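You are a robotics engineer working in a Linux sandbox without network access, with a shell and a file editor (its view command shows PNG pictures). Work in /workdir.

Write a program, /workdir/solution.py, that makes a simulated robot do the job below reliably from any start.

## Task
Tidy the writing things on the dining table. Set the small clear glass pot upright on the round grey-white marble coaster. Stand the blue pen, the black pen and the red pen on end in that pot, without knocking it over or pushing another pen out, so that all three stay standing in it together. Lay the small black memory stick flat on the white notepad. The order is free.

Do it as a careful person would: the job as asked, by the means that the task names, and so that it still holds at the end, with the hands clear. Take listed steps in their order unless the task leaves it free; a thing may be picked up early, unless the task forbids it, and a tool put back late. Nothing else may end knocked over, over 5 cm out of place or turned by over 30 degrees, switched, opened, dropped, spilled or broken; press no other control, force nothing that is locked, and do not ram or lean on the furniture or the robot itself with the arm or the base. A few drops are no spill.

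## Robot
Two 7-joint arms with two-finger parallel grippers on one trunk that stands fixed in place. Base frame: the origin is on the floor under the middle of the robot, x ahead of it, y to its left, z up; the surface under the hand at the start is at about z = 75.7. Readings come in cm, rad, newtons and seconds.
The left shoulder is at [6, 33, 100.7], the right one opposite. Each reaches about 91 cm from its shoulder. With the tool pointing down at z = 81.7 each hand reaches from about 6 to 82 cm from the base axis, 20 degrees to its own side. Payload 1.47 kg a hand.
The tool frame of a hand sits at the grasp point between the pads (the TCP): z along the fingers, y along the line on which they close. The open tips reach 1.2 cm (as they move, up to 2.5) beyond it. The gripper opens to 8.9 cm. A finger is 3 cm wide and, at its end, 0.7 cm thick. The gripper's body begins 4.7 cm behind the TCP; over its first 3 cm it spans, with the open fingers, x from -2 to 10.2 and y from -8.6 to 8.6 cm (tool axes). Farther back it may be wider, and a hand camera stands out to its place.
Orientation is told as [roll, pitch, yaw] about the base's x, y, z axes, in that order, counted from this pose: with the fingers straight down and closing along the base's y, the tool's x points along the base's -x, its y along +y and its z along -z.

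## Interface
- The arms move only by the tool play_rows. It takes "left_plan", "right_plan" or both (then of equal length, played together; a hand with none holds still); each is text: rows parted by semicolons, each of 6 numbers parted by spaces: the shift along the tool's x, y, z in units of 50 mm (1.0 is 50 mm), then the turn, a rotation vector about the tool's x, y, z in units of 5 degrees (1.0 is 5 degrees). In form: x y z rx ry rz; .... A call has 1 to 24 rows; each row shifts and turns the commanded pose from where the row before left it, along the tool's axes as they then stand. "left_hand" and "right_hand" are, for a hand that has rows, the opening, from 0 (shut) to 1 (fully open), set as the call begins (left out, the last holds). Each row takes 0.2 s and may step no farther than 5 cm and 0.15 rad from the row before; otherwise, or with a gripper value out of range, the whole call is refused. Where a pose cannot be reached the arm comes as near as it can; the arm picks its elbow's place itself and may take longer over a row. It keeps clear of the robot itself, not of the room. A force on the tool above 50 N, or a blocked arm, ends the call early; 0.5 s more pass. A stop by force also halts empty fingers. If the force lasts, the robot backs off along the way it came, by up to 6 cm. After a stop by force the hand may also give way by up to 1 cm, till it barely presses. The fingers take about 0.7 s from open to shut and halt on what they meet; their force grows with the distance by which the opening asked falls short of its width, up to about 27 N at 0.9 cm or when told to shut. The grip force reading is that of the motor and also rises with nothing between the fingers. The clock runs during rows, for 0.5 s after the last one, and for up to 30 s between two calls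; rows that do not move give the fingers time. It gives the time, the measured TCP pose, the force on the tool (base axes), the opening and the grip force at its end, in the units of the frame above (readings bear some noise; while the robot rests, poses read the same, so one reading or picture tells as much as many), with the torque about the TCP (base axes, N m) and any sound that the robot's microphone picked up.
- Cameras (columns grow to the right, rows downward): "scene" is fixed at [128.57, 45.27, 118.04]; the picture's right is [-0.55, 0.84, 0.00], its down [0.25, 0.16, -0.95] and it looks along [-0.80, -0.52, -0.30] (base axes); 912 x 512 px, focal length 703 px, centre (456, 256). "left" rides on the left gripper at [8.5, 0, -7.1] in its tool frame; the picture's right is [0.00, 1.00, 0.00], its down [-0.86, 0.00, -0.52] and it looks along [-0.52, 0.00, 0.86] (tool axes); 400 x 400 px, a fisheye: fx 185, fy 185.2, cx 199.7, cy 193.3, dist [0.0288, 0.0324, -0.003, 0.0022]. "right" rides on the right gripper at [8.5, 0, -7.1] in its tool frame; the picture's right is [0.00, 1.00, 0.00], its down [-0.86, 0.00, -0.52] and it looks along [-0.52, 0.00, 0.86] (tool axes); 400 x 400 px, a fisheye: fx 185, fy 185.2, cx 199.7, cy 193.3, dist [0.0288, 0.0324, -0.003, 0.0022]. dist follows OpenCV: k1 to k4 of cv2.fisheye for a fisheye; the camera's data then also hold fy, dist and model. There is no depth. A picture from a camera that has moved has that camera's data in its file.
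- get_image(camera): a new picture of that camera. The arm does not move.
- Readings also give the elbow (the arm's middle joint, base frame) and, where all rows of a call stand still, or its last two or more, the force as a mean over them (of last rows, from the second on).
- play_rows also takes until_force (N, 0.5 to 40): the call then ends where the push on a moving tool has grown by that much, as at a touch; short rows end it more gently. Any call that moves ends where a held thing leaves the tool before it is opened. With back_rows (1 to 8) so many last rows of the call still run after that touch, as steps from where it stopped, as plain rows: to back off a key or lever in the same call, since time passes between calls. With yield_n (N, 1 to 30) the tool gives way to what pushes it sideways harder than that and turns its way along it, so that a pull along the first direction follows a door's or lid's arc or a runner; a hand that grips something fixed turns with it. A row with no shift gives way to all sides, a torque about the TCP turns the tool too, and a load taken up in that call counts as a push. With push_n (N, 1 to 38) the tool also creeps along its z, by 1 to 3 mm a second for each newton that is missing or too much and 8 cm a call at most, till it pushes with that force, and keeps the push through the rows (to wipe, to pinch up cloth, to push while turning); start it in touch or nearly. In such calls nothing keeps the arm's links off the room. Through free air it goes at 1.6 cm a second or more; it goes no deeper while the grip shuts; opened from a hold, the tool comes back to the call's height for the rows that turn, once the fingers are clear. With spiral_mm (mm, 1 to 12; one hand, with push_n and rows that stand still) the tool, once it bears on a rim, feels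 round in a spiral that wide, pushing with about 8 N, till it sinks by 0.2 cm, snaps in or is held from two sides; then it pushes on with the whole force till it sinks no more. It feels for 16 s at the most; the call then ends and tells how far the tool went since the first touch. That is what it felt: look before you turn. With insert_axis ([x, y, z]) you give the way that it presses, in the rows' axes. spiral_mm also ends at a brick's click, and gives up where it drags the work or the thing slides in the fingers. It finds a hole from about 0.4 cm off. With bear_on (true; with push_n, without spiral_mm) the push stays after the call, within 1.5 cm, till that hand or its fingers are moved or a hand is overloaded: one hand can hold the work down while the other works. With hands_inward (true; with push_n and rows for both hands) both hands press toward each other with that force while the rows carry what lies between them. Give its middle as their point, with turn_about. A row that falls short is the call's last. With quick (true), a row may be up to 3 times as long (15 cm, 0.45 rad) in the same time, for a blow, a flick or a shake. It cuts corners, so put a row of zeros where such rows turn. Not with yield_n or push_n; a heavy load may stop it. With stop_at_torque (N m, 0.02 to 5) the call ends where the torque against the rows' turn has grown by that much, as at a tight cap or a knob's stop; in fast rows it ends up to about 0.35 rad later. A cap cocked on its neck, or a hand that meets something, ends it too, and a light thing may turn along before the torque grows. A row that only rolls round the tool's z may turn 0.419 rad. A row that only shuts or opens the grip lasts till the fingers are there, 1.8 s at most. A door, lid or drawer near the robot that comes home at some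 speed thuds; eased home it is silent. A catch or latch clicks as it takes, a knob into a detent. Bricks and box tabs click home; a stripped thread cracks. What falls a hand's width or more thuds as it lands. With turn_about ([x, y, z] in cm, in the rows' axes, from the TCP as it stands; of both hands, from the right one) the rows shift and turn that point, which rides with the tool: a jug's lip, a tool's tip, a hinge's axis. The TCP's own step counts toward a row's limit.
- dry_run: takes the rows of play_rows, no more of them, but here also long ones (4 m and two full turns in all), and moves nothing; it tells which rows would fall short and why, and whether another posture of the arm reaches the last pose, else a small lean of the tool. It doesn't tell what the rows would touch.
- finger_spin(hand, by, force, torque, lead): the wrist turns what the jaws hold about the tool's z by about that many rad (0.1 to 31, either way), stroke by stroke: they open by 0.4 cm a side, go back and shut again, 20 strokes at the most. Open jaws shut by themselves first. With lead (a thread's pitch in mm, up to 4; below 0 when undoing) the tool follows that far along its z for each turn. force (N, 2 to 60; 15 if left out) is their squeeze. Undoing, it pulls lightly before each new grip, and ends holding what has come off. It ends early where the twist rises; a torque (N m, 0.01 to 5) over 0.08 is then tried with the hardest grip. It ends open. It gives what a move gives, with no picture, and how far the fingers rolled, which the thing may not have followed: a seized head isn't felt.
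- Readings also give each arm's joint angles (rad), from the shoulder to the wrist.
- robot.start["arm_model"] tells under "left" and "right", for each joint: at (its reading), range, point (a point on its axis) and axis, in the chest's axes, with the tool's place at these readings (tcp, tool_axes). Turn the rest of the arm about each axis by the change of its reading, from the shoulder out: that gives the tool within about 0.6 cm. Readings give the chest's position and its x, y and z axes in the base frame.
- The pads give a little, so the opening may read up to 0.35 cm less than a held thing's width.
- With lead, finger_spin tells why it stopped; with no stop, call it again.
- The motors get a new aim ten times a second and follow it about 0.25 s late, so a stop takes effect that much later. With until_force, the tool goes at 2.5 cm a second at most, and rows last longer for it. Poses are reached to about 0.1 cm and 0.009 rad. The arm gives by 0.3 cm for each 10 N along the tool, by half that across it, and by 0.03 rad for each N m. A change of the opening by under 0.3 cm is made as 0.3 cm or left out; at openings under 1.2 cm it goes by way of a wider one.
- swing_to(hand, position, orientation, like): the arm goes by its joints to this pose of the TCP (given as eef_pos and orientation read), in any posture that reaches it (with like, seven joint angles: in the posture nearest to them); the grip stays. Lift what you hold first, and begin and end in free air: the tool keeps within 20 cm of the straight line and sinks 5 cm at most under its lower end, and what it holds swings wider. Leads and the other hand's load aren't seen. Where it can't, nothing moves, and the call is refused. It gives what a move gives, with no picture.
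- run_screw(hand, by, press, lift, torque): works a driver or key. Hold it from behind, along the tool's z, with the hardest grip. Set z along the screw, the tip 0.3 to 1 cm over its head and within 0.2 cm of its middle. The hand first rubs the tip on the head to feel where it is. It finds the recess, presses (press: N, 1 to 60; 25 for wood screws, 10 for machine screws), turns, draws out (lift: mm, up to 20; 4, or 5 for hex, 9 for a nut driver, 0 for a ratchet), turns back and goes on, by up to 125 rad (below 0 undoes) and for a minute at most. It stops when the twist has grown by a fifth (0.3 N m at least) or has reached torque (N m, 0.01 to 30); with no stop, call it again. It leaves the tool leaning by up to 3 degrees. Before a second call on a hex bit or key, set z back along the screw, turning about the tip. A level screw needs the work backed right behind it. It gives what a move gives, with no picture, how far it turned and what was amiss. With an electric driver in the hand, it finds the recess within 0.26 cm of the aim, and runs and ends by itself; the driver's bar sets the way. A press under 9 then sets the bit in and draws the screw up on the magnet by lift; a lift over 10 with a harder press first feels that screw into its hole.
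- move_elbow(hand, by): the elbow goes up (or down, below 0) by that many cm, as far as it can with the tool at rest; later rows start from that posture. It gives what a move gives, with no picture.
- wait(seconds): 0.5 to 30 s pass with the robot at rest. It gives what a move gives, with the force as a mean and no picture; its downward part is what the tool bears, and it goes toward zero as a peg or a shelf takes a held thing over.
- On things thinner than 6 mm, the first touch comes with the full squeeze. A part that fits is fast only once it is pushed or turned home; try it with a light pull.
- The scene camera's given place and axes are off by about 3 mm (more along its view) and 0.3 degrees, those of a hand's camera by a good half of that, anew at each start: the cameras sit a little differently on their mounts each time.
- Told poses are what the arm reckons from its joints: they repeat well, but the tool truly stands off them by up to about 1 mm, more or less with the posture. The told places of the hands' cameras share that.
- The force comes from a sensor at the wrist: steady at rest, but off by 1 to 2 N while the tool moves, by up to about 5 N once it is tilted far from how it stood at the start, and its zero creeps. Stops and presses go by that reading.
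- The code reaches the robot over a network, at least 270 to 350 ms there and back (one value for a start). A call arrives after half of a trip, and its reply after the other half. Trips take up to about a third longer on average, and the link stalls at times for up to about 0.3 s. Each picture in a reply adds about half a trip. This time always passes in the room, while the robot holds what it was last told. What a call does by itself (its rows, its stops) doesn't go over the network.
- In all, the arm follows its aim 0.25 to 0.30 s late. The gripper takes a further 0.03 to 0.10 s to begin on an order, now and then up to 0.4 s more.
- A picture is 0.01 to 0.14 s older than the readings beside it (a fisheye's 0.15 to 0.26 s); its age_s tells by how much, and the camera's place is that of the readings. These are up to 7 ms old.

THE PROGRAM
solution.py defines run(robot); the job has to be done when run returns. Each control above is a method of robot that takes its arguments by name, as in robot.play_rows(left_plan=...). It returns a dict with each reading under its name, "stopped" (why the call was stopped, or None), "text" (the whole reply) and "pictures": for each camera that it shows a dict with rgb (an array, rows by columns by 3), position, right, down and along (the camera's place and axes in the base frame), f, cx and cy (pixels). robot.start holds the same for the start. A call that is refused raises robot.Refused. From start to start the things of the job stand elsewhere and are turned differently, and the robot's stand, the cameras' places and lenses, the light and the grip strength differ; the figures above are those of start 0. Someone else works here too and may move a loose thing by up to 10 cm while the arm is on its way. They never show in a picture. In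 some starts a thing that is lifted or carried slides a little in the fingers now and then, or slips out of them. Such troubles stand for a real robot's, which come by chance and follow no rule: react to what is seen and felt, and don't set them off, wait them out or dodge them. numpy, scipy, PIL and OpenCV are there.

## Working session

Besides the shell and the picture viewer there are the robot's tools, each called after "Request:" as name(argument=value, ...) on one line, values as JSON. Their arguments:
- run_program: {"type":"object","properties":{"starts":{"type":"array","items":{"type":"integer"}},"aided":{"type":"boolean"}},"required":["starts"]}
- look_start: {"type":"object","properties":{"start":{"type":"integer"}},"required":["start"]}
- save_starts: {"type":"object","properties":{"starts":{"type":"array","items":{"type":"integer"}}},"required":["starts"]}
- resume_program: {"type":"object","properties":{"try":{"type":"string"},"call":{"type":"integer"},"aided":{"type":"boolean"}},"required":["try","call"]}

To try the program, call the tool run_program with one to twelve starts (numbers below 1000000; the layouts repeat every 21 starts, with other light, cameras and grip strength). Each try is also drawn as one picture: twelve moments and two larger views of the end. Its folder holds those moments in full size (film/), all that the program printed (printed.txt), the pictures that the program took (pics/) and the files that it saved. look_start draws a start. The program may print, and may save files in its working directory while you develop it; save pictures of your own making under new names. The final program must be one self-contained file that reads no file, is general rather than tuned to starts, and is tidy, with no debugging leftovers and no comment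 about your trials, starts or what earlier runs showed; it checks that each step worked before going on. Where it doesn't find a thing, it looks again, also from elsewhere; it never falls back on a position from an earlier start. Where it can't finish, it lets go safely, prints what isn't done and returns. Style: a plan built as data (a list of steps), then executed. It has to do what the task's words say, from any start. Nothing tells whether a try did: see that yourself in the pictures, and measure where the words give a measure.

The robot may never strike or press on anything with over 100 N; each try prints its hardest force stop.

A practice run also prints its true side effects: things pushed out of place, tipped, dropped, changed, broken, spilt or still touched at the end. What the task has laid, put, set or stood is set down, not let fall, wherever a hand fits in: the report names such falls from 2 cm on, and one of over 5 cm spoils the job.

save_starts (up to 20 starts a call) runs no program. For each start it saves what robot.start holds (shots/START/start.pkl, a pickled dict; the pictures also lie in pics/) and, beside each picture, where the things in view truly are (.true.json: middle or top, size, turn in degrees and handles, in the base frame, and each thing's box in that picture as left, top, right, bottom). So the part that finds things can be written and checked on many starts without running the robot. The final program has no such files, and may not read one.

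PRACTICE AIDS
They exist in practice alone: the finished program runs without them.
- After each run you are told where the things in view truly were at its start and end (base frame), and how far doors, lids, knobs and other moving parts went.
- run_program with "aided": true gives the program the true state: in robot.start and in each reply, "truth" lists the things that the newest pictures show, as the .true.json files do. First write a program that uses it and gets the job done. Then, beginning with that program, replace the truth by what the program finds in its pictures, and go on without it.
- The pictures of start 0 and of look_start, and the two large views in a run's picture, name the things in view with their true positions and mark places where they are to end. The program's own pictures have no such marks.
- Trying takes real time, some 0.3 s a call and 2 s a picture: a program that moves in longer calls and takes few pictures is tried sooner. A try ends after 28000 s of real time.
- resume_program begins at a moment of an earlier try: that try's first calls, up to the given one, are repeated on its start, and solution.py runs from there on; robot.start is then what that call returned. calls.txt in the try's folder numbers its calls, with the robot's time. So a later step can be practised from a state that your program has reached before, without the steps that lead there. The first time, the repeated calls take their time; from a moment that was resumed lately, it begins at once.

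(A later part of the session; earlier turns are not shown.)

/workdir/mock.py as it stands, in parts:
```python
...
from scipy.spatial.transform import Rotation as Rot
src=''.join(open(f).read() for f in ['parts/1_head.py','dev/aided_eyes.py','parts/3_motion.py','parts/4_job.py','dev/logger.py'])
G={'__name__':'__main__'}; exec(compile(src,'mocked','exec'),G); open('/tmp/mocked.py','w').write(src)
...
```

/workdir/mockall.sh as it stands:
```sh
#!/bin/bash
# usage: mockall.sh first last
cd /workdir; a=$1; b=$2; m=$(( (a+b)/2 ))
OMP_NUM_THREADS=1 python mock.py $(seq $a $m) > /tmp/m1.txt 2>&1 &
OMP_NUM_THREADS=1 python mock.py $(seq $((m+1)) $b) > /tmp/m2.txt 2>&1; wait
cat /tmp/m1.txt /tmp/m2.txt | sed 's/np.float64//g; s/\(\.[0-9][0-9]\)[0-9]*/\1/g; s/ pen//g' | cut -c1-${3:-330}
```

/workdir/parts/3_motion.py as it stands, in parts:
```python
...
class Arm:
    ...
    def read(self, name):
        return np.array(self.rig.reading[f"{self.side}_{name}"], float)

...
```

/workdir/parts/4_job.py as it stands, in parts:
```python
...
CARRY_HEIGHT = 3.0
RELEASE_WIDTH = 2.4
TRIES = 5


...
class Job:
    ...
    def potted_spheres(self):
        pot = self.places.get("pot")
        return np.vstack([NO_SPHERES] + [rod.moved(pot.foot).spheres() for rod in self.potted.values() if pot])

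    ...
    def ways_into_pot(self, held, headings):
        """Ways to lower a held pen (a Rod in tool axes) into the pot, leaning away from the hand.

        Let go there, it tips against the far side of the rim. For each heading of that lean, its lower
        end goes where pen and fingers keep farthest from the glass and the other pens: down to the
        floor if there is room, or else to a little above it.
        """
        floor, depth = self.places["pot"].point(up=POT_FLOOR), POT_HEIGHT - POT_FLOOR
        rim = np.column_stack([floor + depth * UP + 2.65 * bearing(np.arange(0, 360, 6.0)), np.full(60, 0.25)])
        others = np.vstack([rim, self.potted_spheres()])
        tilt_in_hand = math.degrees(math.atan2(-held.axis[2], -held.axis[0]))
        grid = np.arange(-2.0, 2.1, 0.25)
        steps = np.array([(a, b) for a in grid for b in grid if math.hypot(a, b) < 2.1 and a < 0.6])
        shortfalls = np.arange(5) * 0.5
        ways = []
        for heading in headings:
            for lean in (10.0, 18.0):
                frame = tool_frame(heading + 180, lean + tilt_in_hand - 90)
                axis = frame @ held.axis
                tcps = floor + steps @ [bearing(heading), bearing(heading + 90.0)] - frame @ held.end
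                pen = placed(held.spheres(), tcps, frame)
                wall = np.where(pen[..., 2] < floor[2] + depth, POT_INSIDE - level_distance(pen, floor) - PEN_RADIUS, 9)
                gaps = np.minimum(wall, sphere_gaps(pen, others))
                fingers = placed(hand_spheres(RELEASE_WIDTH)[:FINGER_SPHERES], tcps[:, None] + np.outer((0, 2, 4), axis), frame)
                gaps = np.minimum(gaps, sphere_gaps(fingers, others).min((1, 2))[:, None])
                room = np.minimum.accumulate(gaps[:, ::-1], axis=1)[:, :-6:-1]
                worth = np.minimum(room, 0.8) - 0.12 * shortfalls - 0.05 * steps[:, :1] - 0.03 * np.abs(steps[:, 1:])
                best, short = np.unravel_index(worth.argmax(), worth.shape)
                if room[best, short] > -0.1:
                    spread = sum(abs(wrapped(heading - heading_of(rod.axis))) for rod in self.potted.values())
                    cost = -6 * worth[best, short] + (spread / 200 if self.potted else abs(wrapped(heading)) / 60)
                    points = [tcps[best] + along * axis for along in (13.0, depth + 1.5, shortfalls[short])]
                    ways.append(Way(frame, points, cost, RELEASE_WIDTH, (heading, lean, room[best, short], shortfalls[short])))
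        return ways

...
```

```bash
cd /workdir && python - <<'E'
s=open('parts/4_job.py').read()
s=s.replace('''        others = np.vstack([rim, self.potted_spheres()])
''','''        others = np.vstack([rim, self.potted_spheres() - [0, 0, 0, PEN_GIVES]])
''')
s=s.replace("RELEASE_WIDTH = 2.4\n","RELEASE_WIDTH = 2.4\nPEN_GIVES = 0.45  # a pen in the pot slides aside when brushed, which the glass does not\n")
s=s.replace("grid = np.arange(-2.0, 2.1, 0.25)","grid = np.arange(-2.0, 2.1, 0.2)")
s=s.replace("room[best, short] > -0.1","room[best, short] > 0.1")
open('parts/4_job.py','w').write(s)
E
./mockall.sh 21 44; cat parts/1_head.py dev/aided_eyes.py parts/3_motion.py parts/4_job.py dev/logger.py > solution.py
```

```text
== 21 robot time 252 cpu 9 ['black left (0, 18.0, (0.81), (0.0))', 'red right (0, 10.0, (0.54), (0.0))', 'blue right (0, 10.0, (0.54), (0.0))', 'All done.']
== 22 robot time 246 cpu 8 ['black left (15, 18.0, (0.81), (0.0))', 'red left (15, 10.0, (0.54), (0.0))', 'blue right (15, 10.0, (0.54), (0.0))', 'All done.']
== 23 robot time 253 cpu 9 ['blue left (0, 18.0, (0.81), (0.0))', 'black right (0, 10.0, (0.54), (0.0))', 'red right (0, 10.0, (0.54), (0.0))', 'All done.']
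== 24 robot time 255 cpu 8 ['black right (0, 18.0, (0.81), (0.0))', 'red right (0, 10.0, (0.54), (0.0))', 'blue left (0, 10.0, (0.54), (0.0))', 'All done.']
== 25 robot time 250 cpu 8 ['red left (0, 18.0, (0.81), (0.0))', 'black right (0, 10.0, (0.54), (0.0))', 'blue right (0, 10.0, (0.54), (0.0))', 'All done.']
== 26 robot time 258 cpu 8 ['red left (0, 10.0, (0.94), (0.0))', 'black left (0, 10.0, (0.54), (0.0))', 'blue right (0, 10.0, (0.54), (0.0))', 'All done.']
== 27 robot time 248 cpu 8 ['red left (0, 18.0, (0.81), (0.0))', 'black right (0, 10.0, (0.54), (0.0))', 'blue right (0, 10.0, (0.54), (0.0))', 'All done.']
== 28 robot time 234 cpu 8 ['black right (0, 18.0, (0.81), (0.0))', 'red right (0, 10.0, (0.54), (0.0))', 'blue right (0, 10.0, (0.54), (0.0))', 'All done.']
== 29 robot time 263 cpu 8 ['black left (0, 18.0, (0.81), (0.0))', 'blue right (0, 10.0, (0.54), (0.0))', 'red left (0, 10.0, (0.54), (0.0))', 'All done.']
== 30 robot time 273 cpu 8 ['black right (0, 18.0, (0.81), (0.0))', 'red left (0, 10.0, (0.54), (0.0))', 'blue right (0, 10.0, (0.54), (0.0))', 'All done.']
== 31 robot time 257 cpu 8 ['black right (0, 18.0, (0.81), (0.0))', 'blue left (0, 10.0, (0.54), (0.0))', 'red right (0, 10.0, (0.54), (0.0))', 'All done.']
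== 32 robot time 244 cpu 8 ['black left (0, 18.0, (0.81), (0.0))', 'red left (0, 10.0, (0.54), (0.0))', 'blue right (0, 10.0, (0.54), (0.0))', 'All done.']
== 33 robot time 250 cpu 8 ['red left (0, 18.0, (0.81), (0.0))', 'blue left (0, 10.0, (0.54), (0.0))', 'black right (0, 10.0, (0.54), (0.0))', 'All done.']
== 34 robot time 256 cpu 8 ['black right (0, 18.0, (0.81), (0.0))', 'blue right (0, 10.0, (0.54), (0.0))', 'red left (0, 10.0, (0.54), (0.0))', 'All done.']
== 35 robot time 246 cpu 8 ['red left (15, 18.0, (0.81), (0.0))', 'black left (15, 10.0, (0.54), (0.0))', 'blue right (15, 10.0, (0.54), (0.0))', 'All done.']
== 36 robot time 253 cpu 8 ['black left (0, 18.0, (0.81), (0.0))', 'red right (0, 10.0, (0.54), (0.0))', 'blue right (0, 10.0, (0.54), (0.0))', 'All done.']
== 37 robot time 251 cpu 8 ['blue right (0, 18.0, (0.81), (0.0))', 'black right (0, 10.0, (0.54), (0.0))', 'red right (0, 10.0, (0.54), (0.0))', 'All done.']
== 38 robot time 261 cpu 8 ['blue right (0, 18.0, (0.81), (0.0))', 'black left (0, 10.0, (0.54), (0.0))', 'red left (0, 10.0, (0.54), (0.0))', 'All done.']
== 39 robot time 261 cpu 8 ['red right (-30, 18.0, (0.81), (0.0))', 'blue right (-30, 10.0, (0.54), (0.0))', 'black left (-30, 10.0, (0.54), (0.0))', 'All done.']
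== 40 robot time 266 cpu 8 ['black right (0, 18.0, (0.81), (0.0))', 'blue left (0, 10.0, (0.54), (0.0))', 'red right (0, 10.0, (0.54), (0.0))', 'All done.']
== 41 robot time 259 cpu 8 ['red left (0, 18.0, (0.81), (0.0))', 'blue left (0, 10.0, (0.54), (0.0))', 'black left (0, 10.0, (0.54), (0.0))', 'All done.']
== 42 robot time 263 cpu 8 ['black right (0, 18.0, (0.81), (0.0))', 'red right (0, 10.0, (0.54), (0.0))', 'blue right (0, 10.0, (0.54), (0.0))', 'All done.']
== 43 robot time 261 cpu 8 ['black right (0, 18.0, (0.81), (0.0))', 'red left (-165, 10.0, (0.54), (0.0))', 'blue right (150, 10.0, (0.48), (0.0))', 'All done.']
== 44 robot time 251 cpu 9 ['blue left (0, 18.0, (0.81), (0.0))', 'black right (75, 10.0, (0.29), (0.0))', 'red right (15, 10.0, (0.25), (0.0))', 'All done.']
```

Request:
run_program(starts=[4,5,6,7,8,9,10,11,12,13,14,18], aided=true)

```text
start 4: the program ran to its end; ended at 772 s after 461 calls; force stops 0; side effects: none; picture: runs/009_start4/film.png
truly, at the start (base frame, cm): yoghurt pot middle [70.4, 29.4, 79.1], turned -10.0 degrees; marble coaster middle [64.1, 0.6, 76.3], turned 21.0 degrees; pen middle [49.6, -32.0, 76.2], turned -170.0 degrees; pen middle [41.1, 20.0, 76.2], turned -66.0 degrees; pen middle [43.5, -5.3, 76.2], turned -134.0 degrees; memory stick middle [78.5, 1.5, 76.2], turned -96.0 degrees; notepad middle [71.8, -30.3, 76.1], turned 127.0 degrees
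truly, at the end (base frame, cm): yoghurt pot middle [64.1, 0.6, 80.3], turned -10.0 degrees; marble coaster middle [64.1, 0.6, 76.3], turned 21.0 degrees; pen middle [49.7, -31.8, 76.2], turned -170.0 degrees; pen middle [64.9, 1.5, 82.6], turned -171.0 degrees; pen middle [65.2, 0.4, 82.5], turned -171.0 degrees; memory stick middle [71.8, -30.4, 77.0], turned -96.0 degrees; notepad middle [71.8, -30.3, 76.1], turned 127.0 degrees; fruit bowl middle [75.1, 56.9, 94.0], turned -61.0 degrees; comb middle [87.2, 24.9, 76.0], turned -24.0 degrees
<begin<stand:blue [65.54, -4.99, 98.85] w1.08 F[-0.2, -0.5, -0.4] q [0.54, 0.88, 0.07, 0.7, -0.38, 1.67, -1.26] dq 0.08
        * ('pen', 0) [65.0, -3.1, 96.0] -75.0 20 [93.5, 98.6]  in tool [ 2.82 -0.03  2.01]
  #448 pic196 right look<both_views<insert<stand:blue
  #449 pic197 left look<both_views<insert<stand:blue
   held blue pen expected [ 5.84 -0.    7.16] [-0.5  -0.   -0.87] true [-1.81 -0.04  5.77] [ 0.77  0.   -0.64]
  #450 t744.1 r slide<insert<stand:blue [65.58, -4.99, 98.88] w1.08 F[-0.2, -0.8, -0.2]
the blue pen would not go into the pot
  #451 t745.2 r slide<rise<put_back<recover [65.56, -5.04, 99.68] w1.08 F[0.0, -0.6, -0.6]
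        * ('pen', 0) [65.0, -3.2, 96.9] -75.0 20 [94.3, 99.5]  in tool [ 2.76 -0.06  1.95]
  #452 t748.9 r swing<travel<begin<put_back<recover [46.97, -32.3, 93.23] w1.08 F[-0.1, -0.7, -0.7] q [0.16, -0.16, -0.14, 2.32, -0.02, 0.98, -0.14] dq 0.12
        * ('pen', 0) [49.7, -31.8, 91.2] -170.0 0 [90.7, 91.8]  in tool [ 2.78 -0.01  2.02]
  #453 t754.5 r slide<feel<put_back<recover [47.02, -32.3, 81.54] w1.08 F[0.2, -0.6, -0.2]
        * ('pen', 0) [49.7, -31.8, 79.6] -170.0 0 [79.0, 80.1]  in tool [ 2.73 -0.02  1.94]
  #454 t757.0 r slide<feel<put_back<recover [46.98, -32.27, 78.21] w1.08 F[-0.1, -0.7, 0.5] STOP stopped in row 8 (right hand): the force on the tool changed by as much as was asked; the commanded pose now l
        * ('pen', 0) [49.7, -31.8, 76.3] -170.0 0 [75.7, 76.8]  in tool [2.76 0.02 1.91]
  #455 t758.5 r grip<let_go<put_back<recover [47.0, -32.26, 78.2] w3.0 F[0.0, -0.5, -0.2]
  #456 t760.3 r slide<rise<recover [46.94, -32.28, 89.76] w3.0 F[0.7, -0.7, -0.4]
  #457 t763.5 r swing<travel<begin<look_down_on<inspect:pot [58.17, -2.72, 90.01] w3.0 F[-0.3, -0.4, -0.1] q [0.42, 0.37, 0.11, 1.83, -0.06, 0.74, 0.04] dq 0.08
  #458 pic198 right look<look_down_on<inspect:pot
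   potted blue pen end [-20.31 -33.44  -1.2 ] lean 90 heading 10 0 [75.7, 76.8]
   potted black pen end [-2.16  0.43  0.  ] lean 30 heading 9 60 [77.1, 88.1]
   potted red pen end [-2.04 -0.7   0.01] lean 32 heading 9 58 [77.1, 87.9]
  #459 t766.6 r swing<travel<begin<look_down_on<inspect:stick [65.03, -30.39, 90.08] w3.0 F[-0.3, -0.2, -0.2] q [0.13, 0.33, -0.09, 1.88, 0.03, 0.73, 0.02] dq 0.11
  #460 pic199 right look<look_down_on<inspect:stick
  #461 t771.6 r swing<travel<begin<park [51.99, -33.06, 100.77] w3.0 F[0.0, -0.6, 0.0] q [-0.0, 0.02, -0.24, 1.96, 0.52, 1.34, 1.16] dq 0.22
Not done: the blue pen is not in the pot.
cpu 45.757432126

start 5: the program ran to its end; ended at 277 s after 138 calls; force stops 0; side effects: none; picture: runs/009_start5/film.png
truly, at the start (base frame, cm): yoghurt pot middle [67.7, 31.9, 79.1], turned -74.0 degrees; marble coaster middle [63.0, 17.3, 76.3], turned -67.0 degrees; pen middle [65.6, -26.3, 76.2], turned -10.0 degrees; pen middle [49.0, 35.8, 76.2], turned 155.0 degrees; pen middle [63.2, 5.0, 76.2], turned 13.0 degrees; memory stick middle [75.2, 3.6, 76.2], turned -95.0 degrees; notepad middle [72.5, -17.1, 76.1], turned -95.0 degrees
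truly, at the end (base frame, cm): yoghurt pot middle [62.1, 16.7, 80.3], turned -51.0 degrees; marble coaster middle [63.0, 17.3, 76.3], turned -67.0 degrees; pen middle [62.2, 17.3, 83.0], turned -180.0 degrees; pen middle [63.1, 18.0, 82.9], turned 173.0 degrees; pen middle [63.1, 16.3, 82.5], turned -172.0 degrees; memory stick middle [72.6, -17.0, 77.0], turned -95.0 degrees; notepad middle [72.5, -17.0, 76.1], turned -95.0 degrees; fruit bowl middle [70.3, 58.9, 94.0], turned -60.0 degrees; comb middle [83.2, 27.3, 76.0], turned -23.0 degrees
] 123.0 71 [88.3, 99.5]  in tool [ 3.95 -0.05  3.11]
  #124 t246.1 r swing<travel<begin<stand:blue [62.67, 17.63, 100.89] w1.08 F[2.2, -1.3, 1.1] q [0.79, 0.55, 0.02, 1.54, -1.79, 0.52, -1.12] dq 0.03
        * ('pen', 0) [64.2, 18.0, 96.0] -165.0 82 [90.0, 102.0]  in tool [ 4.05 -0.03  3.15]
  #125 pic45 right look<both_views<insert<stand:blue
  #126 pic46 left look<both_views<insert<stand:blue
   held blue pen expected [9.95 0.   3.97] [-0.98 -0.   -0.18] true [10.02 -0.03  4.44] [-0.98 -0.   -0.21]
blue pen right (15, 10.0, np.float64(0.4862163307233094), np.float64(0.0))
  #127 t250.4 r slide<feel<insert<stand:blue [61.71, 17.35, 95.95] w1.08 F[2.2, -1.2, 1.3]
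        * ('pen', 0) [63.1, 17.6, 91.0] -164.0 80 [85.0, 97.0]  in tool [ 4.06 -0.09  3.17]
  #128 pic47 right look<both_views<insert<stand:blue
  #129 pic48 left look<both_views<insert<stand:blue
blue pen right (15, 10.0, np.float64(0.4862163307233107), np.float64(0.0))
  #130 t255.7 r slide<feel<insert<stand:blue [60.73, 17.09, 89.72] w1.08 F[2.0, -1.2, 1.1]
        * ('pen', 0) [62.1, 17.4, 84.8] -166.0 79 [78.8, 90.8]  in tool [ 4.02 -0.07  3.16]
  #131 t258.6 r slide<feel<insert<stand:blue [60.51, 17.06, 88.22] w1.08 F[2.1, -1.1, 1.9] STOP stopped in row 10 (right hand): the force on the tool changed by as much as was asked; the commanded pose now 
        * ('pen', 0) [61.8, 17.4, 83.3] -166.0 79 [77.3, 89.3]  in tool [ 4.05 -0.02  3.1 ]
  #132 t259.9 r grip<let_go<stand:blue [60.5, 17.06, 88.2] w2.4 F[2.2, -1.2, 1.3]
        * ('pen', 0) [62.2, 17.3, 83.0] -180.0 71 [77.1, 88.8]  in tool [ 4.17 -0.22  3.55]
  #133 t262.6 r slide<stand:blue [57.71, 16.26, 98.83] w2.4 F[2.1, -1.0, 1.1]
  #134 t268.1 r swing<travel<begin<look_down_on<inspect:pot [60.99, 13.71, 88.55] w2.4 F[1.1, -0.2, 0.4] q [0.34, 0.7, 0.42, 1.53, -0.14, 0.5, -0.34] dq 0.49
  #135 pic49 right look<look_down_on<inspect:pot
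   potted blue pen end [-1.85  0.6  -0.07] lean 19 heading 0 71 [77.1, 88.8]
   potted black pen end [-1.4   1.59  0.01] lean 24 heading -7 73 [77.1, 88.6]
   potted red pen end [-2.15 -0.84  0.01] lean 32 heading 8 58 [77.2, 87.9]
  #136 t271.7 r swing<travel<begin<look_down_on<inspect:stick [66.54, -20.33, 89.89] w2.4 F[0.4, 0.1, 0.2] q [-0.02, 0.43, 0.23, 1.74, -0.03, 0.78, -0.32] dq 0.18
  #137 pic50 right look<look_down_on<inspect:stick
  #138 t276.8 r swing<travel<begin<park [51.99, -32.93, 103.71] w2.4 F[1.4, -0.1, 0.3] q [-0.31, 0.07, -0.05, 1.88, 0.73, 1.53, 1.05] dq 0.05
All done.
cpu 7.818509237

start 6: the program ran to its end; ended at 242 s after 129 calls; force stops 0; side effects: none; picture: runs/009_start6/film.png
truly, at the start (base frame, cm): yoghurt pot middle [44.6, 33.4, 79.1], turned -119.0 degrees; marble coaster middle [55.0, 6.2, 76.3], turned 96.0 degrees; pen middle [64.5, -27.6, 76.2], turned 15.0 degrees; pen middle [32.0, 25.7, 76.2], turned -149.0 degrees; pen middle [39.6, -7.4, 76.2], turned 85.0 degrees; memory stick middle [73.4, 10.6, 76.2], turned -83.0 degrees; notepad middle [76.6, -15.4, 76.1], turned 99.0 degrees
truly, at the end (base frame, cm): yoghurt pot middle [55.2, 6.2, 80.3], turned -119.0 degrees; marble coaster middle [55.0, 6.2, 76.3], turned 96.0 degrees; pen middle [56.1, 4.9, 82.9], turned -171.0 degrees; pen middle [55.9, 7.2, 82.7], turned -176.0 degrees; pen middle [56.2, 6.1, 82.5], turned -176.0 degrees; memory stick middle [76.6, -15.4, 77.0], turned -84.0 degrees; notepad middle [76.6, -15.4, 76.1], turned 99.0 degrees; comb middle [76.6, 35.4, 76.0], turned -11.0 degrees; fruit bowl middle [57.6, 63.8, 94.0], turned -48.0 degrees
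.3, 0.6, 0.5]
        * ('pen', 0) [64.5, -27.6, 85.3] 15.0 1 [84.7, 85.9]  in tool [4.03 0.02 2.95]
  #113 pic44 right look<both_views<stand:blue
  #114 pic45 left look<both_views<stand:blue
  #115 t212.0 r swing<travel<begin<stand:blue [56.5, 4.85, 100.93] w1.08 F[-0.1, 0.4, 0.3] q [0.75, 0.2, 0.09, 2.03, -1.74, 0.79, -0.98] dq 0.16
        * ('pen', 0) [57.8, 4.9, 96.1] 180.0 79 [90.1, 102.1]  in tool [4.08 0.04 2.89]
  #116 pic46 right look<both_views<insert<stand:blue
  #117 pic47 left look<both_views<insert<stand:blue
blue pen right (0, 10.0, np.float64(0.36150807588114), np.float64(0.0))
  #118 t216.2 r slide<feel<insert<stand:blue [55.58, 4.73, 95.77] w1.08 F[-0.1, 0.3, 0.9]
        * ('pen', 0) [57.0, 4.7, 91.0] 180.0 81 [85.0, 97.0]  in tool [ 4.04 -0.03  2.91]
  #119 pic48 right look<both_views<insert<stand:blue
  #120 pic49 left look<both_views<insert<stand:blue
blue pen right (0, 10.0, np.float64(0.3615080758795739), np.float64(0.0))
  #121 t221.2 r slide<feel<insert<stand:blue [54.53, 4.72, 89.49] w1.08 F[0.2, 0.5, 0.6]
        * ('pen', 0) [55.8, 4.7, 84.7] 179.0 79 [78.7, 90.7]  in tool [ 4.04 -0.03  2.86]
  #122 t224.0 r slide<feel<insert<stand:blue [54.31, 4.83, 88.11] w1.08 F[0.5, 0.3, 1.2] STOP stopped in row 10 (right hand): the force on the tool changed by as much as was asked; the commanded pose now 
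        * ('pen', 0) [55.6, 4.8, 83.3] 179.0 79 [77.3, 89.3]  in tool [ 4.06 -0.05  2.89]
  #123 t225.3 r grip<let_go<stand:blue [54.31, 4.83, 88.1] w2.39 F[0.4, 0.2, 0.7]
        * ('pen', 0) [56.1, 4.9, 82.9] -171.0 68 [77.1, 88.7]  in tool [4.25 0.05 3.49]
  #124 t228.0 r slide<stand:blue [51.45, 4.89, 98.66] w2.39 F[0.1, 0.5, 0.6]
  #125 t232.9 r swing<travel<begin<look_down_on<inspect:pot [51.6, 0.27, 90.02] w2.39 F[0.5, 0.0, 0.7] q [0.44, 0.26, 0.18, 1.97, 0.05, 0.72, -0.47] dq 0.14
  #126 pic50 right look<look_down_on<inspect:pot
   potted blue pen end [-1.32 -1.65 -0.06] lean 22 heading 9 68 [77.1, 88.7]
   potted black pen end [-2.11  0.8   0.  ] lean 28 heading 4 62 [77.2, 88.3]
   potted red pen end [-2.26 -0.33  0.07] lean 33 heading 4 57 [77.2, 87.9]
  #127 t236.3 r swing<travel<begin<look_down_on<inspect:stick [73.04, -17.5, 88.25] w2.39 F[0.3, -0.3, 0.5] q [0.13, 0.55, 0.09, 1.71, 0.26, 0.43, -0.55] dq 0.14
  #128 pic51 right look<look_down_on<inspect:stick
  #129 t241.6 r swing<travel<begin<park [51.92, -32.87, 103.78] w2.39 F[0.5, 0.1, 1.1] q [-0.16, 0.07, -0.21, 1.89, 0.74, 1.54, 1.05] dq 0.20
All done.
cpu 7.750627907

start 7: the program ran to its end; ended at 255 s after 137 calls; force stops 0; side effects: none; picture: runs/009_start7/film.png
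truly, at the start (base frame, cm): yoghurt pot middle [44.4, 10.0, 79.1], turned 100.0 degrees; marble coaster middle [56.9, 9.6, 76.3], turned -7.0 degrees; pen middle [60.0, -20.3, 76.2], turned 113.0 degrees; pen middle [37.5, 19.7, 76.2], turned 10.0 degrees; pen middle [27.9, 3.5, 76.2], turned 161.0 degrees; memory stick middle [71.9, 11.8, 76.2], turned -83.0 degrees; notepad middle [74.7, -17.0, 76.1], turned 0.0 degrees
truly, at the end (base frame, cm): yoghurt pot middle [58.1, 9.7, 80.3], turned 96.0 degrees; marble coaster middle [56.9, 9.6, 76.3], turned -7.0 degrees; pen middle [57.5, 11.1, 84.2], turned -170.0 degrees; pen middle [59.1, 10.0, 82.5], turned -180.0 degrees; pen middle [59.1, 8.6, 82.7], turned 180.0 degrees; memory stick middle [74.6, -17.2, 77.0], turned -83.0 degrees; notepad middle [74.7, -17.0, 76.1], turned 0.0 degrees; comb middle [75.0, 36.6, 76.0], turned -11.0 degrees; fruit bowl middle [56.0, 64.9, 94.0], turned -48.0 degrees
.93, -1.5] dq 0.01
        * ('pen', 0) [63.7, -12.1, 95.7] 134.0 47 [90.9, 100.5]  in tool [ 3.94 -0.09  2.94]
  #124 t227.1 r swing<travel<begin<stand:blue [58.54, 10.99, 100.86] w1.08 F[0.3, 0.1, 0.0] q [0.8, 0.38, 0.1, 1.8, -1.67, 0.85, -1.06] dq 0.09
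        * ('pen', 0) [60.0, 10.9, 96.0] 179.0 81 [90.0, 102.0]  in tool [ 4.07 -0.1   3.03]
  #125 pic50 right look<both_views<insert<stand:blue
  #126 pic51 left look<both_views<insert<stand:blue
blue pen right (0, 10.0, np.float64(0.34816213276974417), np.float64(0.0))
  #127 t231.5 r slide<feel<insert<stand:blue [57.53, 11.0, 95.75] w1.08 F[-0.1, 0.1, 0.1]
        * ('pen', 0) [58.9, 10.9, 90.9] 179.0 80 [84.9, 96.9]  in tool [ 4.03 -0.12  3.02]
  #128 pic52 right look<both_views<insert<stand:blue
  #129 pic53 left look<both_views<insert<stand:blue
blue pen right (0, 10.0, np.float64(0.34816213276974417), np.float64(0.0))
  #130 t236.9 r slide<feel<insert<stand:blue [56.43, 11.03, 90.25] w1.08 F[0.3, 0.3, 0.2] STOP stopped in row 16 (right hand): the force on the tool changed by as much as was asked; the commanded pose now 
        * ('yoghurt pot', 0) [58.1, 9.7, 80.3] 96.0 0 [76.9, 83.7] 
        * ('pen', 0) [57.8, 10.9, 85.4] -178.0 80 [79.4, 91.4]  in tool [ 4.04 -0.09  3.01]
        * ('pen', 1) [59.1, 10.0, 82.5] -180.0 57 [77.2, 87.9]  in tool [ 6.29 -0.96  5.27]
        * ('pen', 2) [59.1, 8.7, 82.6] 180.0 63 [77.1, 88.2]  in tool [ 6.21 -2.26  5.24]
  #131 t238.2 r grip<let_go<stand:blue [56.42, 11.04, 90.23] w2.4 F[0.1, 0.3, 0.2]
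        * ('pen', 0) [57.5, 11.1, 84.2] -169.0 82 [78.2, 90.3]  in tool [5.25 0.11 3.16]
  #132 t240.9 r slide<stand:blue [53.66, 10.95, 100.88] w2.4 F[0.0, 0.3, 0.3]
  #133 t245.5 r swing<travel<begin<look_down_on<inspect:pot [56.95, 2.86, 90.0] w2.4 F[0.0, 0.3, 0.0] q [0.3, 0.51, 0.32, 1.61, 0.04, 0.92, -1.02] dq 0.22
  #134 pic54 right look<look_down_on<inspect:pot
   potted blue pen end [-1.42  1.25  0.86] lean 8 heading 10 82 [78.1, 90.2]
   potted black pen end [-2.18  0.3   0.01] lean 32 heading 0 58 [77.2, 87.9]
   potted red pen end [-1.93 -1.1   0.07] lean 29 heading 0 64 [77.1, 88.2]
  #135 t248.8 r swing<travel<begin<look_down_on<inspect:stick [71.23, -22.87, 89.91] w2.4 F[-0.1, 0.4, 0.1] q [0.0, 0.62, 0.14, 1.41, 0.11, 0.99, -0.99] dq 0.04
  #136 pic55 right look<look_down_on<inspect:stick
  #137 t254.8 r swing<travel<begin<park [52.01, -33.0, 103.76] w2.4 F[0.6, 0.4, 0.0] q [-0.19, 0.07, -0.17, 1.88, 0.73, 1.53, 1.05] dq 0.16
All done.
cpu 8.706312627

start 8: the program ran to its end; ended at 873 s after 473 calls; force stops 0; side effects: none; picture: runs/009_start8/film.png
truly, at the start (base frame, cm): yoghurt pot middle [55.3, 31.7, 79.1], turned 140.0 degrees; marble coaster middle [60.9, -2.4, 76.3], turned 150.0 degrees; pen middle [53.4, -35.1, 76.2], turned -174.0 degrees; pen middle [41.5, 9.7, 76.2], turned 67.0 degrees; pen middle [29.3, -22.1, 76.2], turned -171.0 degrees; memory stick middle [75.8, -0.8, 76.2], turned -96.0 degrees; notepad middle [73.9, -30.4, 76.1], turned 35.0 degrees; fruit bowl middle [72.4, 54.6, 94.0], turned -61.0 degrees
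truly, at the end (base frame, cm): yoghurt pot middle [61.0, -2.4, 80.3], turned 140.0 degrees; marble coaster middle [60.9, -2.4, 76.3], turned 150.0 degrees; pen middle [46.2, -33.6, 76.2], turned -177.0 degrees; pen middle [61.9, -1.8, 82.5], turned -172.0 degrees; pen middle [62.1, -3.1, 82.6], turned -172.0 degrees; memory stick middle [73.9, -30.5, 77.0], turned -96.0 degrees; notepad middle [73.9, -30.4, 76.1], turned 35.0 degrees; fruit bowl middle [72.4, 54.6, 94.0], turned -61.0 degrees; comb middle [84.5, 22.6, 76.0], turned -24.0 degrees; lip balm middle [89.3, -24.7, 77.2], turned -96.0 degrees
 t842.8 r swing<travel<begin<stand:blue [61.06, 3.65, 98.94] w1.08 F[-0.7, -0.1, -0.4] q [0.34, 0.54, 0.21, 1.33, 0.22, 1.12, 2.0] dq 0.19
        * ('pen', 0) [61.0, 1.6, 96.1] 90.0 20 [93.5, 98.6]  in tool [2.89 0.07 1.97]
  #460 pic195 right look<both_views<insert<stand:blue
  #461 pic196 left look<both_views<insert<stand:blue
   held blue pen expected [ 5.93 -0.    7.16] [-0.5   0.   -0.87] true [-1.58  0.07  5.88] [ 0.77  0.   -0.64]
  #462 t845.1 r slide<insert<stand:blue [61.02, 3.6, 98.93] w1.08 F[-1.0, -0.4, -0.5]
the blue pen would not go into the pot
  #463 t846.2 r slide<rise<put_back<recover [61.0, 3.6, 99.7] w1.08 F[-0.8, -0.4, -0.4]
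        * ('pen', 0) [61.0, 1.6, 96.8] 90.0 20 [94.3, 99.4]  in tool [2.87 0.02 2.05]
  #464 t850.0 r swing<travel<begin<put_back<recover [43.41, -33.71, 93.25] w1.08 F[-0.5, -0.4, -0.8] q [-0.03, -0.28, 0.01, 2.43, 0.0, 0.99, -0.08] dq 0.01
        * ('pen', 0) [46.2, -33.5, 91.2] -177.0 0 [90.7, 91.8]  in tool [ 2.8  -0.04  2.04]
  #465 t855.7 r slide<feel<put_back<recover [43.39, -33.7, 81.47] w1.08 F[-0.4, -0.4, -0.9]
        * ('pen', 0) [46.2, -33.6, 79.5] -177.0 0 [78.9, 80.0]  in tool [2.82 0.07 1.96]
  #466 t858.3 r slide<feel<put_back<recover [43.44, -33.71, 78.27] w1.08 F[-0.7, -0.6, 0.3] STOP stopped in row 8 (right hand): the force on the tool changed by as much as was asked; the commanded pose now l
        * ('pen', 0) [46.2, -33.6, 76.3] -177.0 0 [75.7, 76.8]  in tool [2.77 0.05 1.96]
  #467 t859.6 r grip<let_go<put_back<recover [43.43, -33.71, 78.26] w3.0 F[-0.4, -0.4, -0.6]
  #468 t861.5 r slide<rise<recover [43.36, -33.71, 89.71] w3.0 F[-0.5, -0.4, -0.9]
  #469 t865.0 r swing<travel<begin<look_down_on<inspect:pot [54.99, -5.99, 90.02] w3.0 F[-1.2, 0.1, 0.1] q [0.26, 0.24, 0.26, 2.02, -0.08, 0.68, 0.04] dq 0.24
  #470 pic197 right look<look_down_on<inspect:pot
   potted blue pen end [-20.79 -31.51  -1.2 ] lean 90 heading 3 0 [75.7, 76.8]
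   potted black pen end [-2.34  0.15  0.07] lean 33 heading 8 57 [77.2, 87.9]
   potted red pen end [-1.69 -1.09 -0.1 ] lean 28 heading 8 62 [77.1, 88.1]
  #471 t868.1 r swing<travel<begin<look_down_on<inspect:stick [67.14, -30.3, 90.05] w3.0 F[-0.7, 0.5, 0.0] q [0.01, 0.39, 0.04, 1.78, -0.03, 0.75, 0.06] dq 0.01
  #472 pic198 right look<look_down_on<inspect:stick
  #473 t873.1 r swing<travel<begin<park [51.96, -32.96, 100.84] w3.0 F[-1.1, -0.7, 0.0] q [-0.12, 0.01, -0.12, 1.96, 0.52, 1.34, 1.16] dq 0.12
Not done: the blue pen is not in the pot.
cpu 43.25724775

start 9: the program ran to its end; ended at 601 s after 328 calls; force stops 0; side effects: none; picture: runs/009_start9/film.png
truly, at the start (base frame, cm): yoghurt pot middle [53.3, 27.0, 79.1], turned 23.0 degrees; marble coaster middle [51.6, 6.1, 76.3], turned 51.0 degrees; pen middle [48.7, -35.1, 76.2], turned -96.0 degrees; pen middle [37.9, 25.2, 76.2], turned -29.0 degrees; pen middle [31.4, -0.5, 76.2], turned -107.0 degrees; memory stick middle [73.6, -3.9, 76.2], turned -91.0 degrees; notepad middle [66.6, -34.9, 76.1], turned 51.0 degrees
truly, at the end (base frame, cm): yoghurt pot middle [52.8, 6.3, 80.3], turned 33.0 degrees; marble coaster middle [51.6, 6.1, 76.3], turned 51.0 degrees; pen middle [53.7, 7.4, 82.7], turned -179.0 degrees; pen middle [52.2, 5.1, 83.3], turned 179.0 degrees; pen middle [54.1, 6.3, 82.8], turned 179.0 degrees; memory stick middle [66.6, -35.0, 77.0], turned -91.0 degrees; notepad middle [66.6, -34.9, 76.1], turned 51.0 degrees; fruit bowl middle [65.0, 50.9, 94.0], turned -56.0 degrees
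), np.float64(0.0))
  #316 t568.0 l slide<insert<stand:black [51.83, 4.95, 96.07] w1.08 F[-0.2, 0.5, 0.8]
        * ('pen', 1) [53.4, 5.0, 91.3] -179.0 90 [85.3, 97.4]  in tool [4.08 0.04 2.92]
  #317 t572.4 l slide<feel<insert<stand:black [50.85, 5.03, 89.38] w1.08 F[0.0, 0.7, 0.4]
        * ('yoghurt pot', 0) [52.8, 6.3, 80.3] 33.0 0 [76.9, 83.7] 
        * ('pen', 0) [53.6, 7.4, 82.7] -176.0 64 [77.1, 88.4]  in tool [5.55 2.34 4.64]
        * ('pen', 1) [52.4, 5.1, 84.7] 179.0 90 [78.7, 90.7]  in tool [4.   0.05 2.89]
        * ('pen', 2) [54.0, 6.4, 82.7] -175.0 62 [77.1, 88.2]  in tool [5.43 1.34 5.02]
  #318 t575.2 l slide<feel<insert<stand:black [50.5, 5.0, 88.0] w1.08 F[0.4, 0.9, 1.3] STOP stopped in row 10 (left hand): the force on the tool changed by as much as was asked; the commanded pose now l
        * ('pen', 0) [53.7, 7.4, 82.7] -179.0 67 [77.1, 88.4]  in tool [4.11 2.38 4.64]
        * ('pen', 1) [52.1, 5.1, 83.3] 179.0 90 [77.3, 89.3]  in tool [4.01 0.08 2.93]
        * ('pen', 2) [54.1, 6.3, 82.8] 179.0 68 [77.1, 88.5]  in tool [3.89 1.28 4.99]
  #319 t576.4 l grip<let_go<stand:black [50.5, 5.0, 87.99] w2.39 F[0.2, 0.8, 0.7]
  #320 t579.1 l slide<stand:black [47.65, 5.11, 98.39] w2.39 F[-0.2, 0.6, 0.7]
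  #321 t584.5 l swing<travel<begin<look_down_on<inspect:pot [48.19, 11.99, 89.96] w2.39 F[0.1, 0.4, -0.1] q [0.4, -0.02, 0.02, 2.32, 0.2, 0.67, -0.78] dq 0.03
  #322 pic127 left look<look_down_on<inspect:pot
   potted blue pen end [-1.8   1.05 -0.06] lean 27 heading 1 67 [77.1, 88.4]
   potted black pen end [-0.6 -1.2 -0.1] lean 0 heading -1 90 [77.3, 89.3]
   potted red pen end [-1.26  0.04 -0.03] lean 25 heading -1 68 [77.1, 88.5]
  #323 t586.9 l swing<travel<begin<park<begin [49.25, 11.58, 97.21] w2.39 F[0.6, 0.0, 0.3] q [0.4, -0.16, 0.02, 2.31, 0.2, 0.68, -0.78] dq 0.01
  #324 t592.2 l swing<travel<begin<park<begin [43.49, 32.94, 106.28] w2.39 F[0.4, 0.3, -0.2] q [-0.12, -0.4, -0.15, 2.23, 0.46, 1.33, 1.16] dq 0.15
  #325 t593.5 l swing<travel<begin<park<begin [44.03, 33.12, 100.82] w2.39 F[0.4, 0.4, 0.1] q [-0.11, -0.24, -0.17, 2.22, 0.48, 1.34, 1.14] dq 0.15
  #326 t596.4 r swing<travel<begin<look_down_on<inspect:stick [63.22, -28.96, 90.04] w2.39 F[-1.2, 0.8, 0.0] q [1.04, 0.64, -1.09, 1.8, 0.45, 0.96, 0.87] dq 0.99
  #327 pic128 right look<look_down_on<inspect:stick
  #328 t600.8 r swing<travel<begin<park [51.99, -32.87, 103.65] w2.39 F[-0.6, 0.2, 0.9] q [0.66, 0.16, -1.09, 1.87, 0.83, 1.62, 0.98] dq 1.04
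All done.
cpu 23.92637002

start 10: the program ran to its end; ended at 275 s after 146 calls; force stops 0; side effects: none; picture: runs/009_start10/film.png
truly, at the start (base frame, cm): yoghurt pot middle [55.6, 33.7, 79.1], turned 174.0 degrees; marble coaster middle [59.2, 13.6, 76.3], turned 13.0 degrees; pen middle [46.5, -9.4, 76.2], turned 5.0 degrees; pen middle [41.2, 13.2, 76.2], turned 155.0 degrees; pen middle [31.7, 2.1, 76.2], turned -84.0 degrees; memory stick middle [71.9, 15.0, 76.2], turned -84.0 degrees; notepad middle [67.0, -13.3, 76.1], turned 102.0 degrees
truly, at the end (base frame, cm): yoghurt pot middle [60.0, 13.7, 80.3], turned 168.0 degrees; marble coaster middle [59.2, 13.6, 76.3], turned 13.0 degrees; pen middle [61.0, 13.1, 82.6], turned -173.0 degrees; pen middle [61.3, 14.2, 82.9], turned -170.0 degrees; pen middle [60.2, 15.3, 82.8], turned -155.0 degrees; memory stick middle [66.9, -13.2, 77.0], turned -84.0 degrees; notepad middle [67.0, -13.3, 76.1], turned 102.0 degrees; comb middle [75.5, 39.8, 76.0], turned -12.0 degrees; fruit bowl middle [56.9, 68.4, 94.0], turned -49.0 degrees
h_views<insert<stand:red
red pen right (0, 10.0, np.float64(0.3472995988313219), np.float64(0.0))
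  #134 t248.1 r slide<feel<insert<stand:red [59.14, 14.84, 95.51] w1.07 F[0.1, -0.6, -0.6]
        * ('pen', 2) [60.6, 14.8, 91.0] 179.0 80 [84.9, 97.0]  in tool [ 3.76 -0.03  2.89]
  #135 pic52 right look<both_views<insert<stand:red
  #136 pic53 left look<both_views<insert<stand:red
red pen right (0, 10.0, np.float64(0.3472995988313219), np.float64(0.0))
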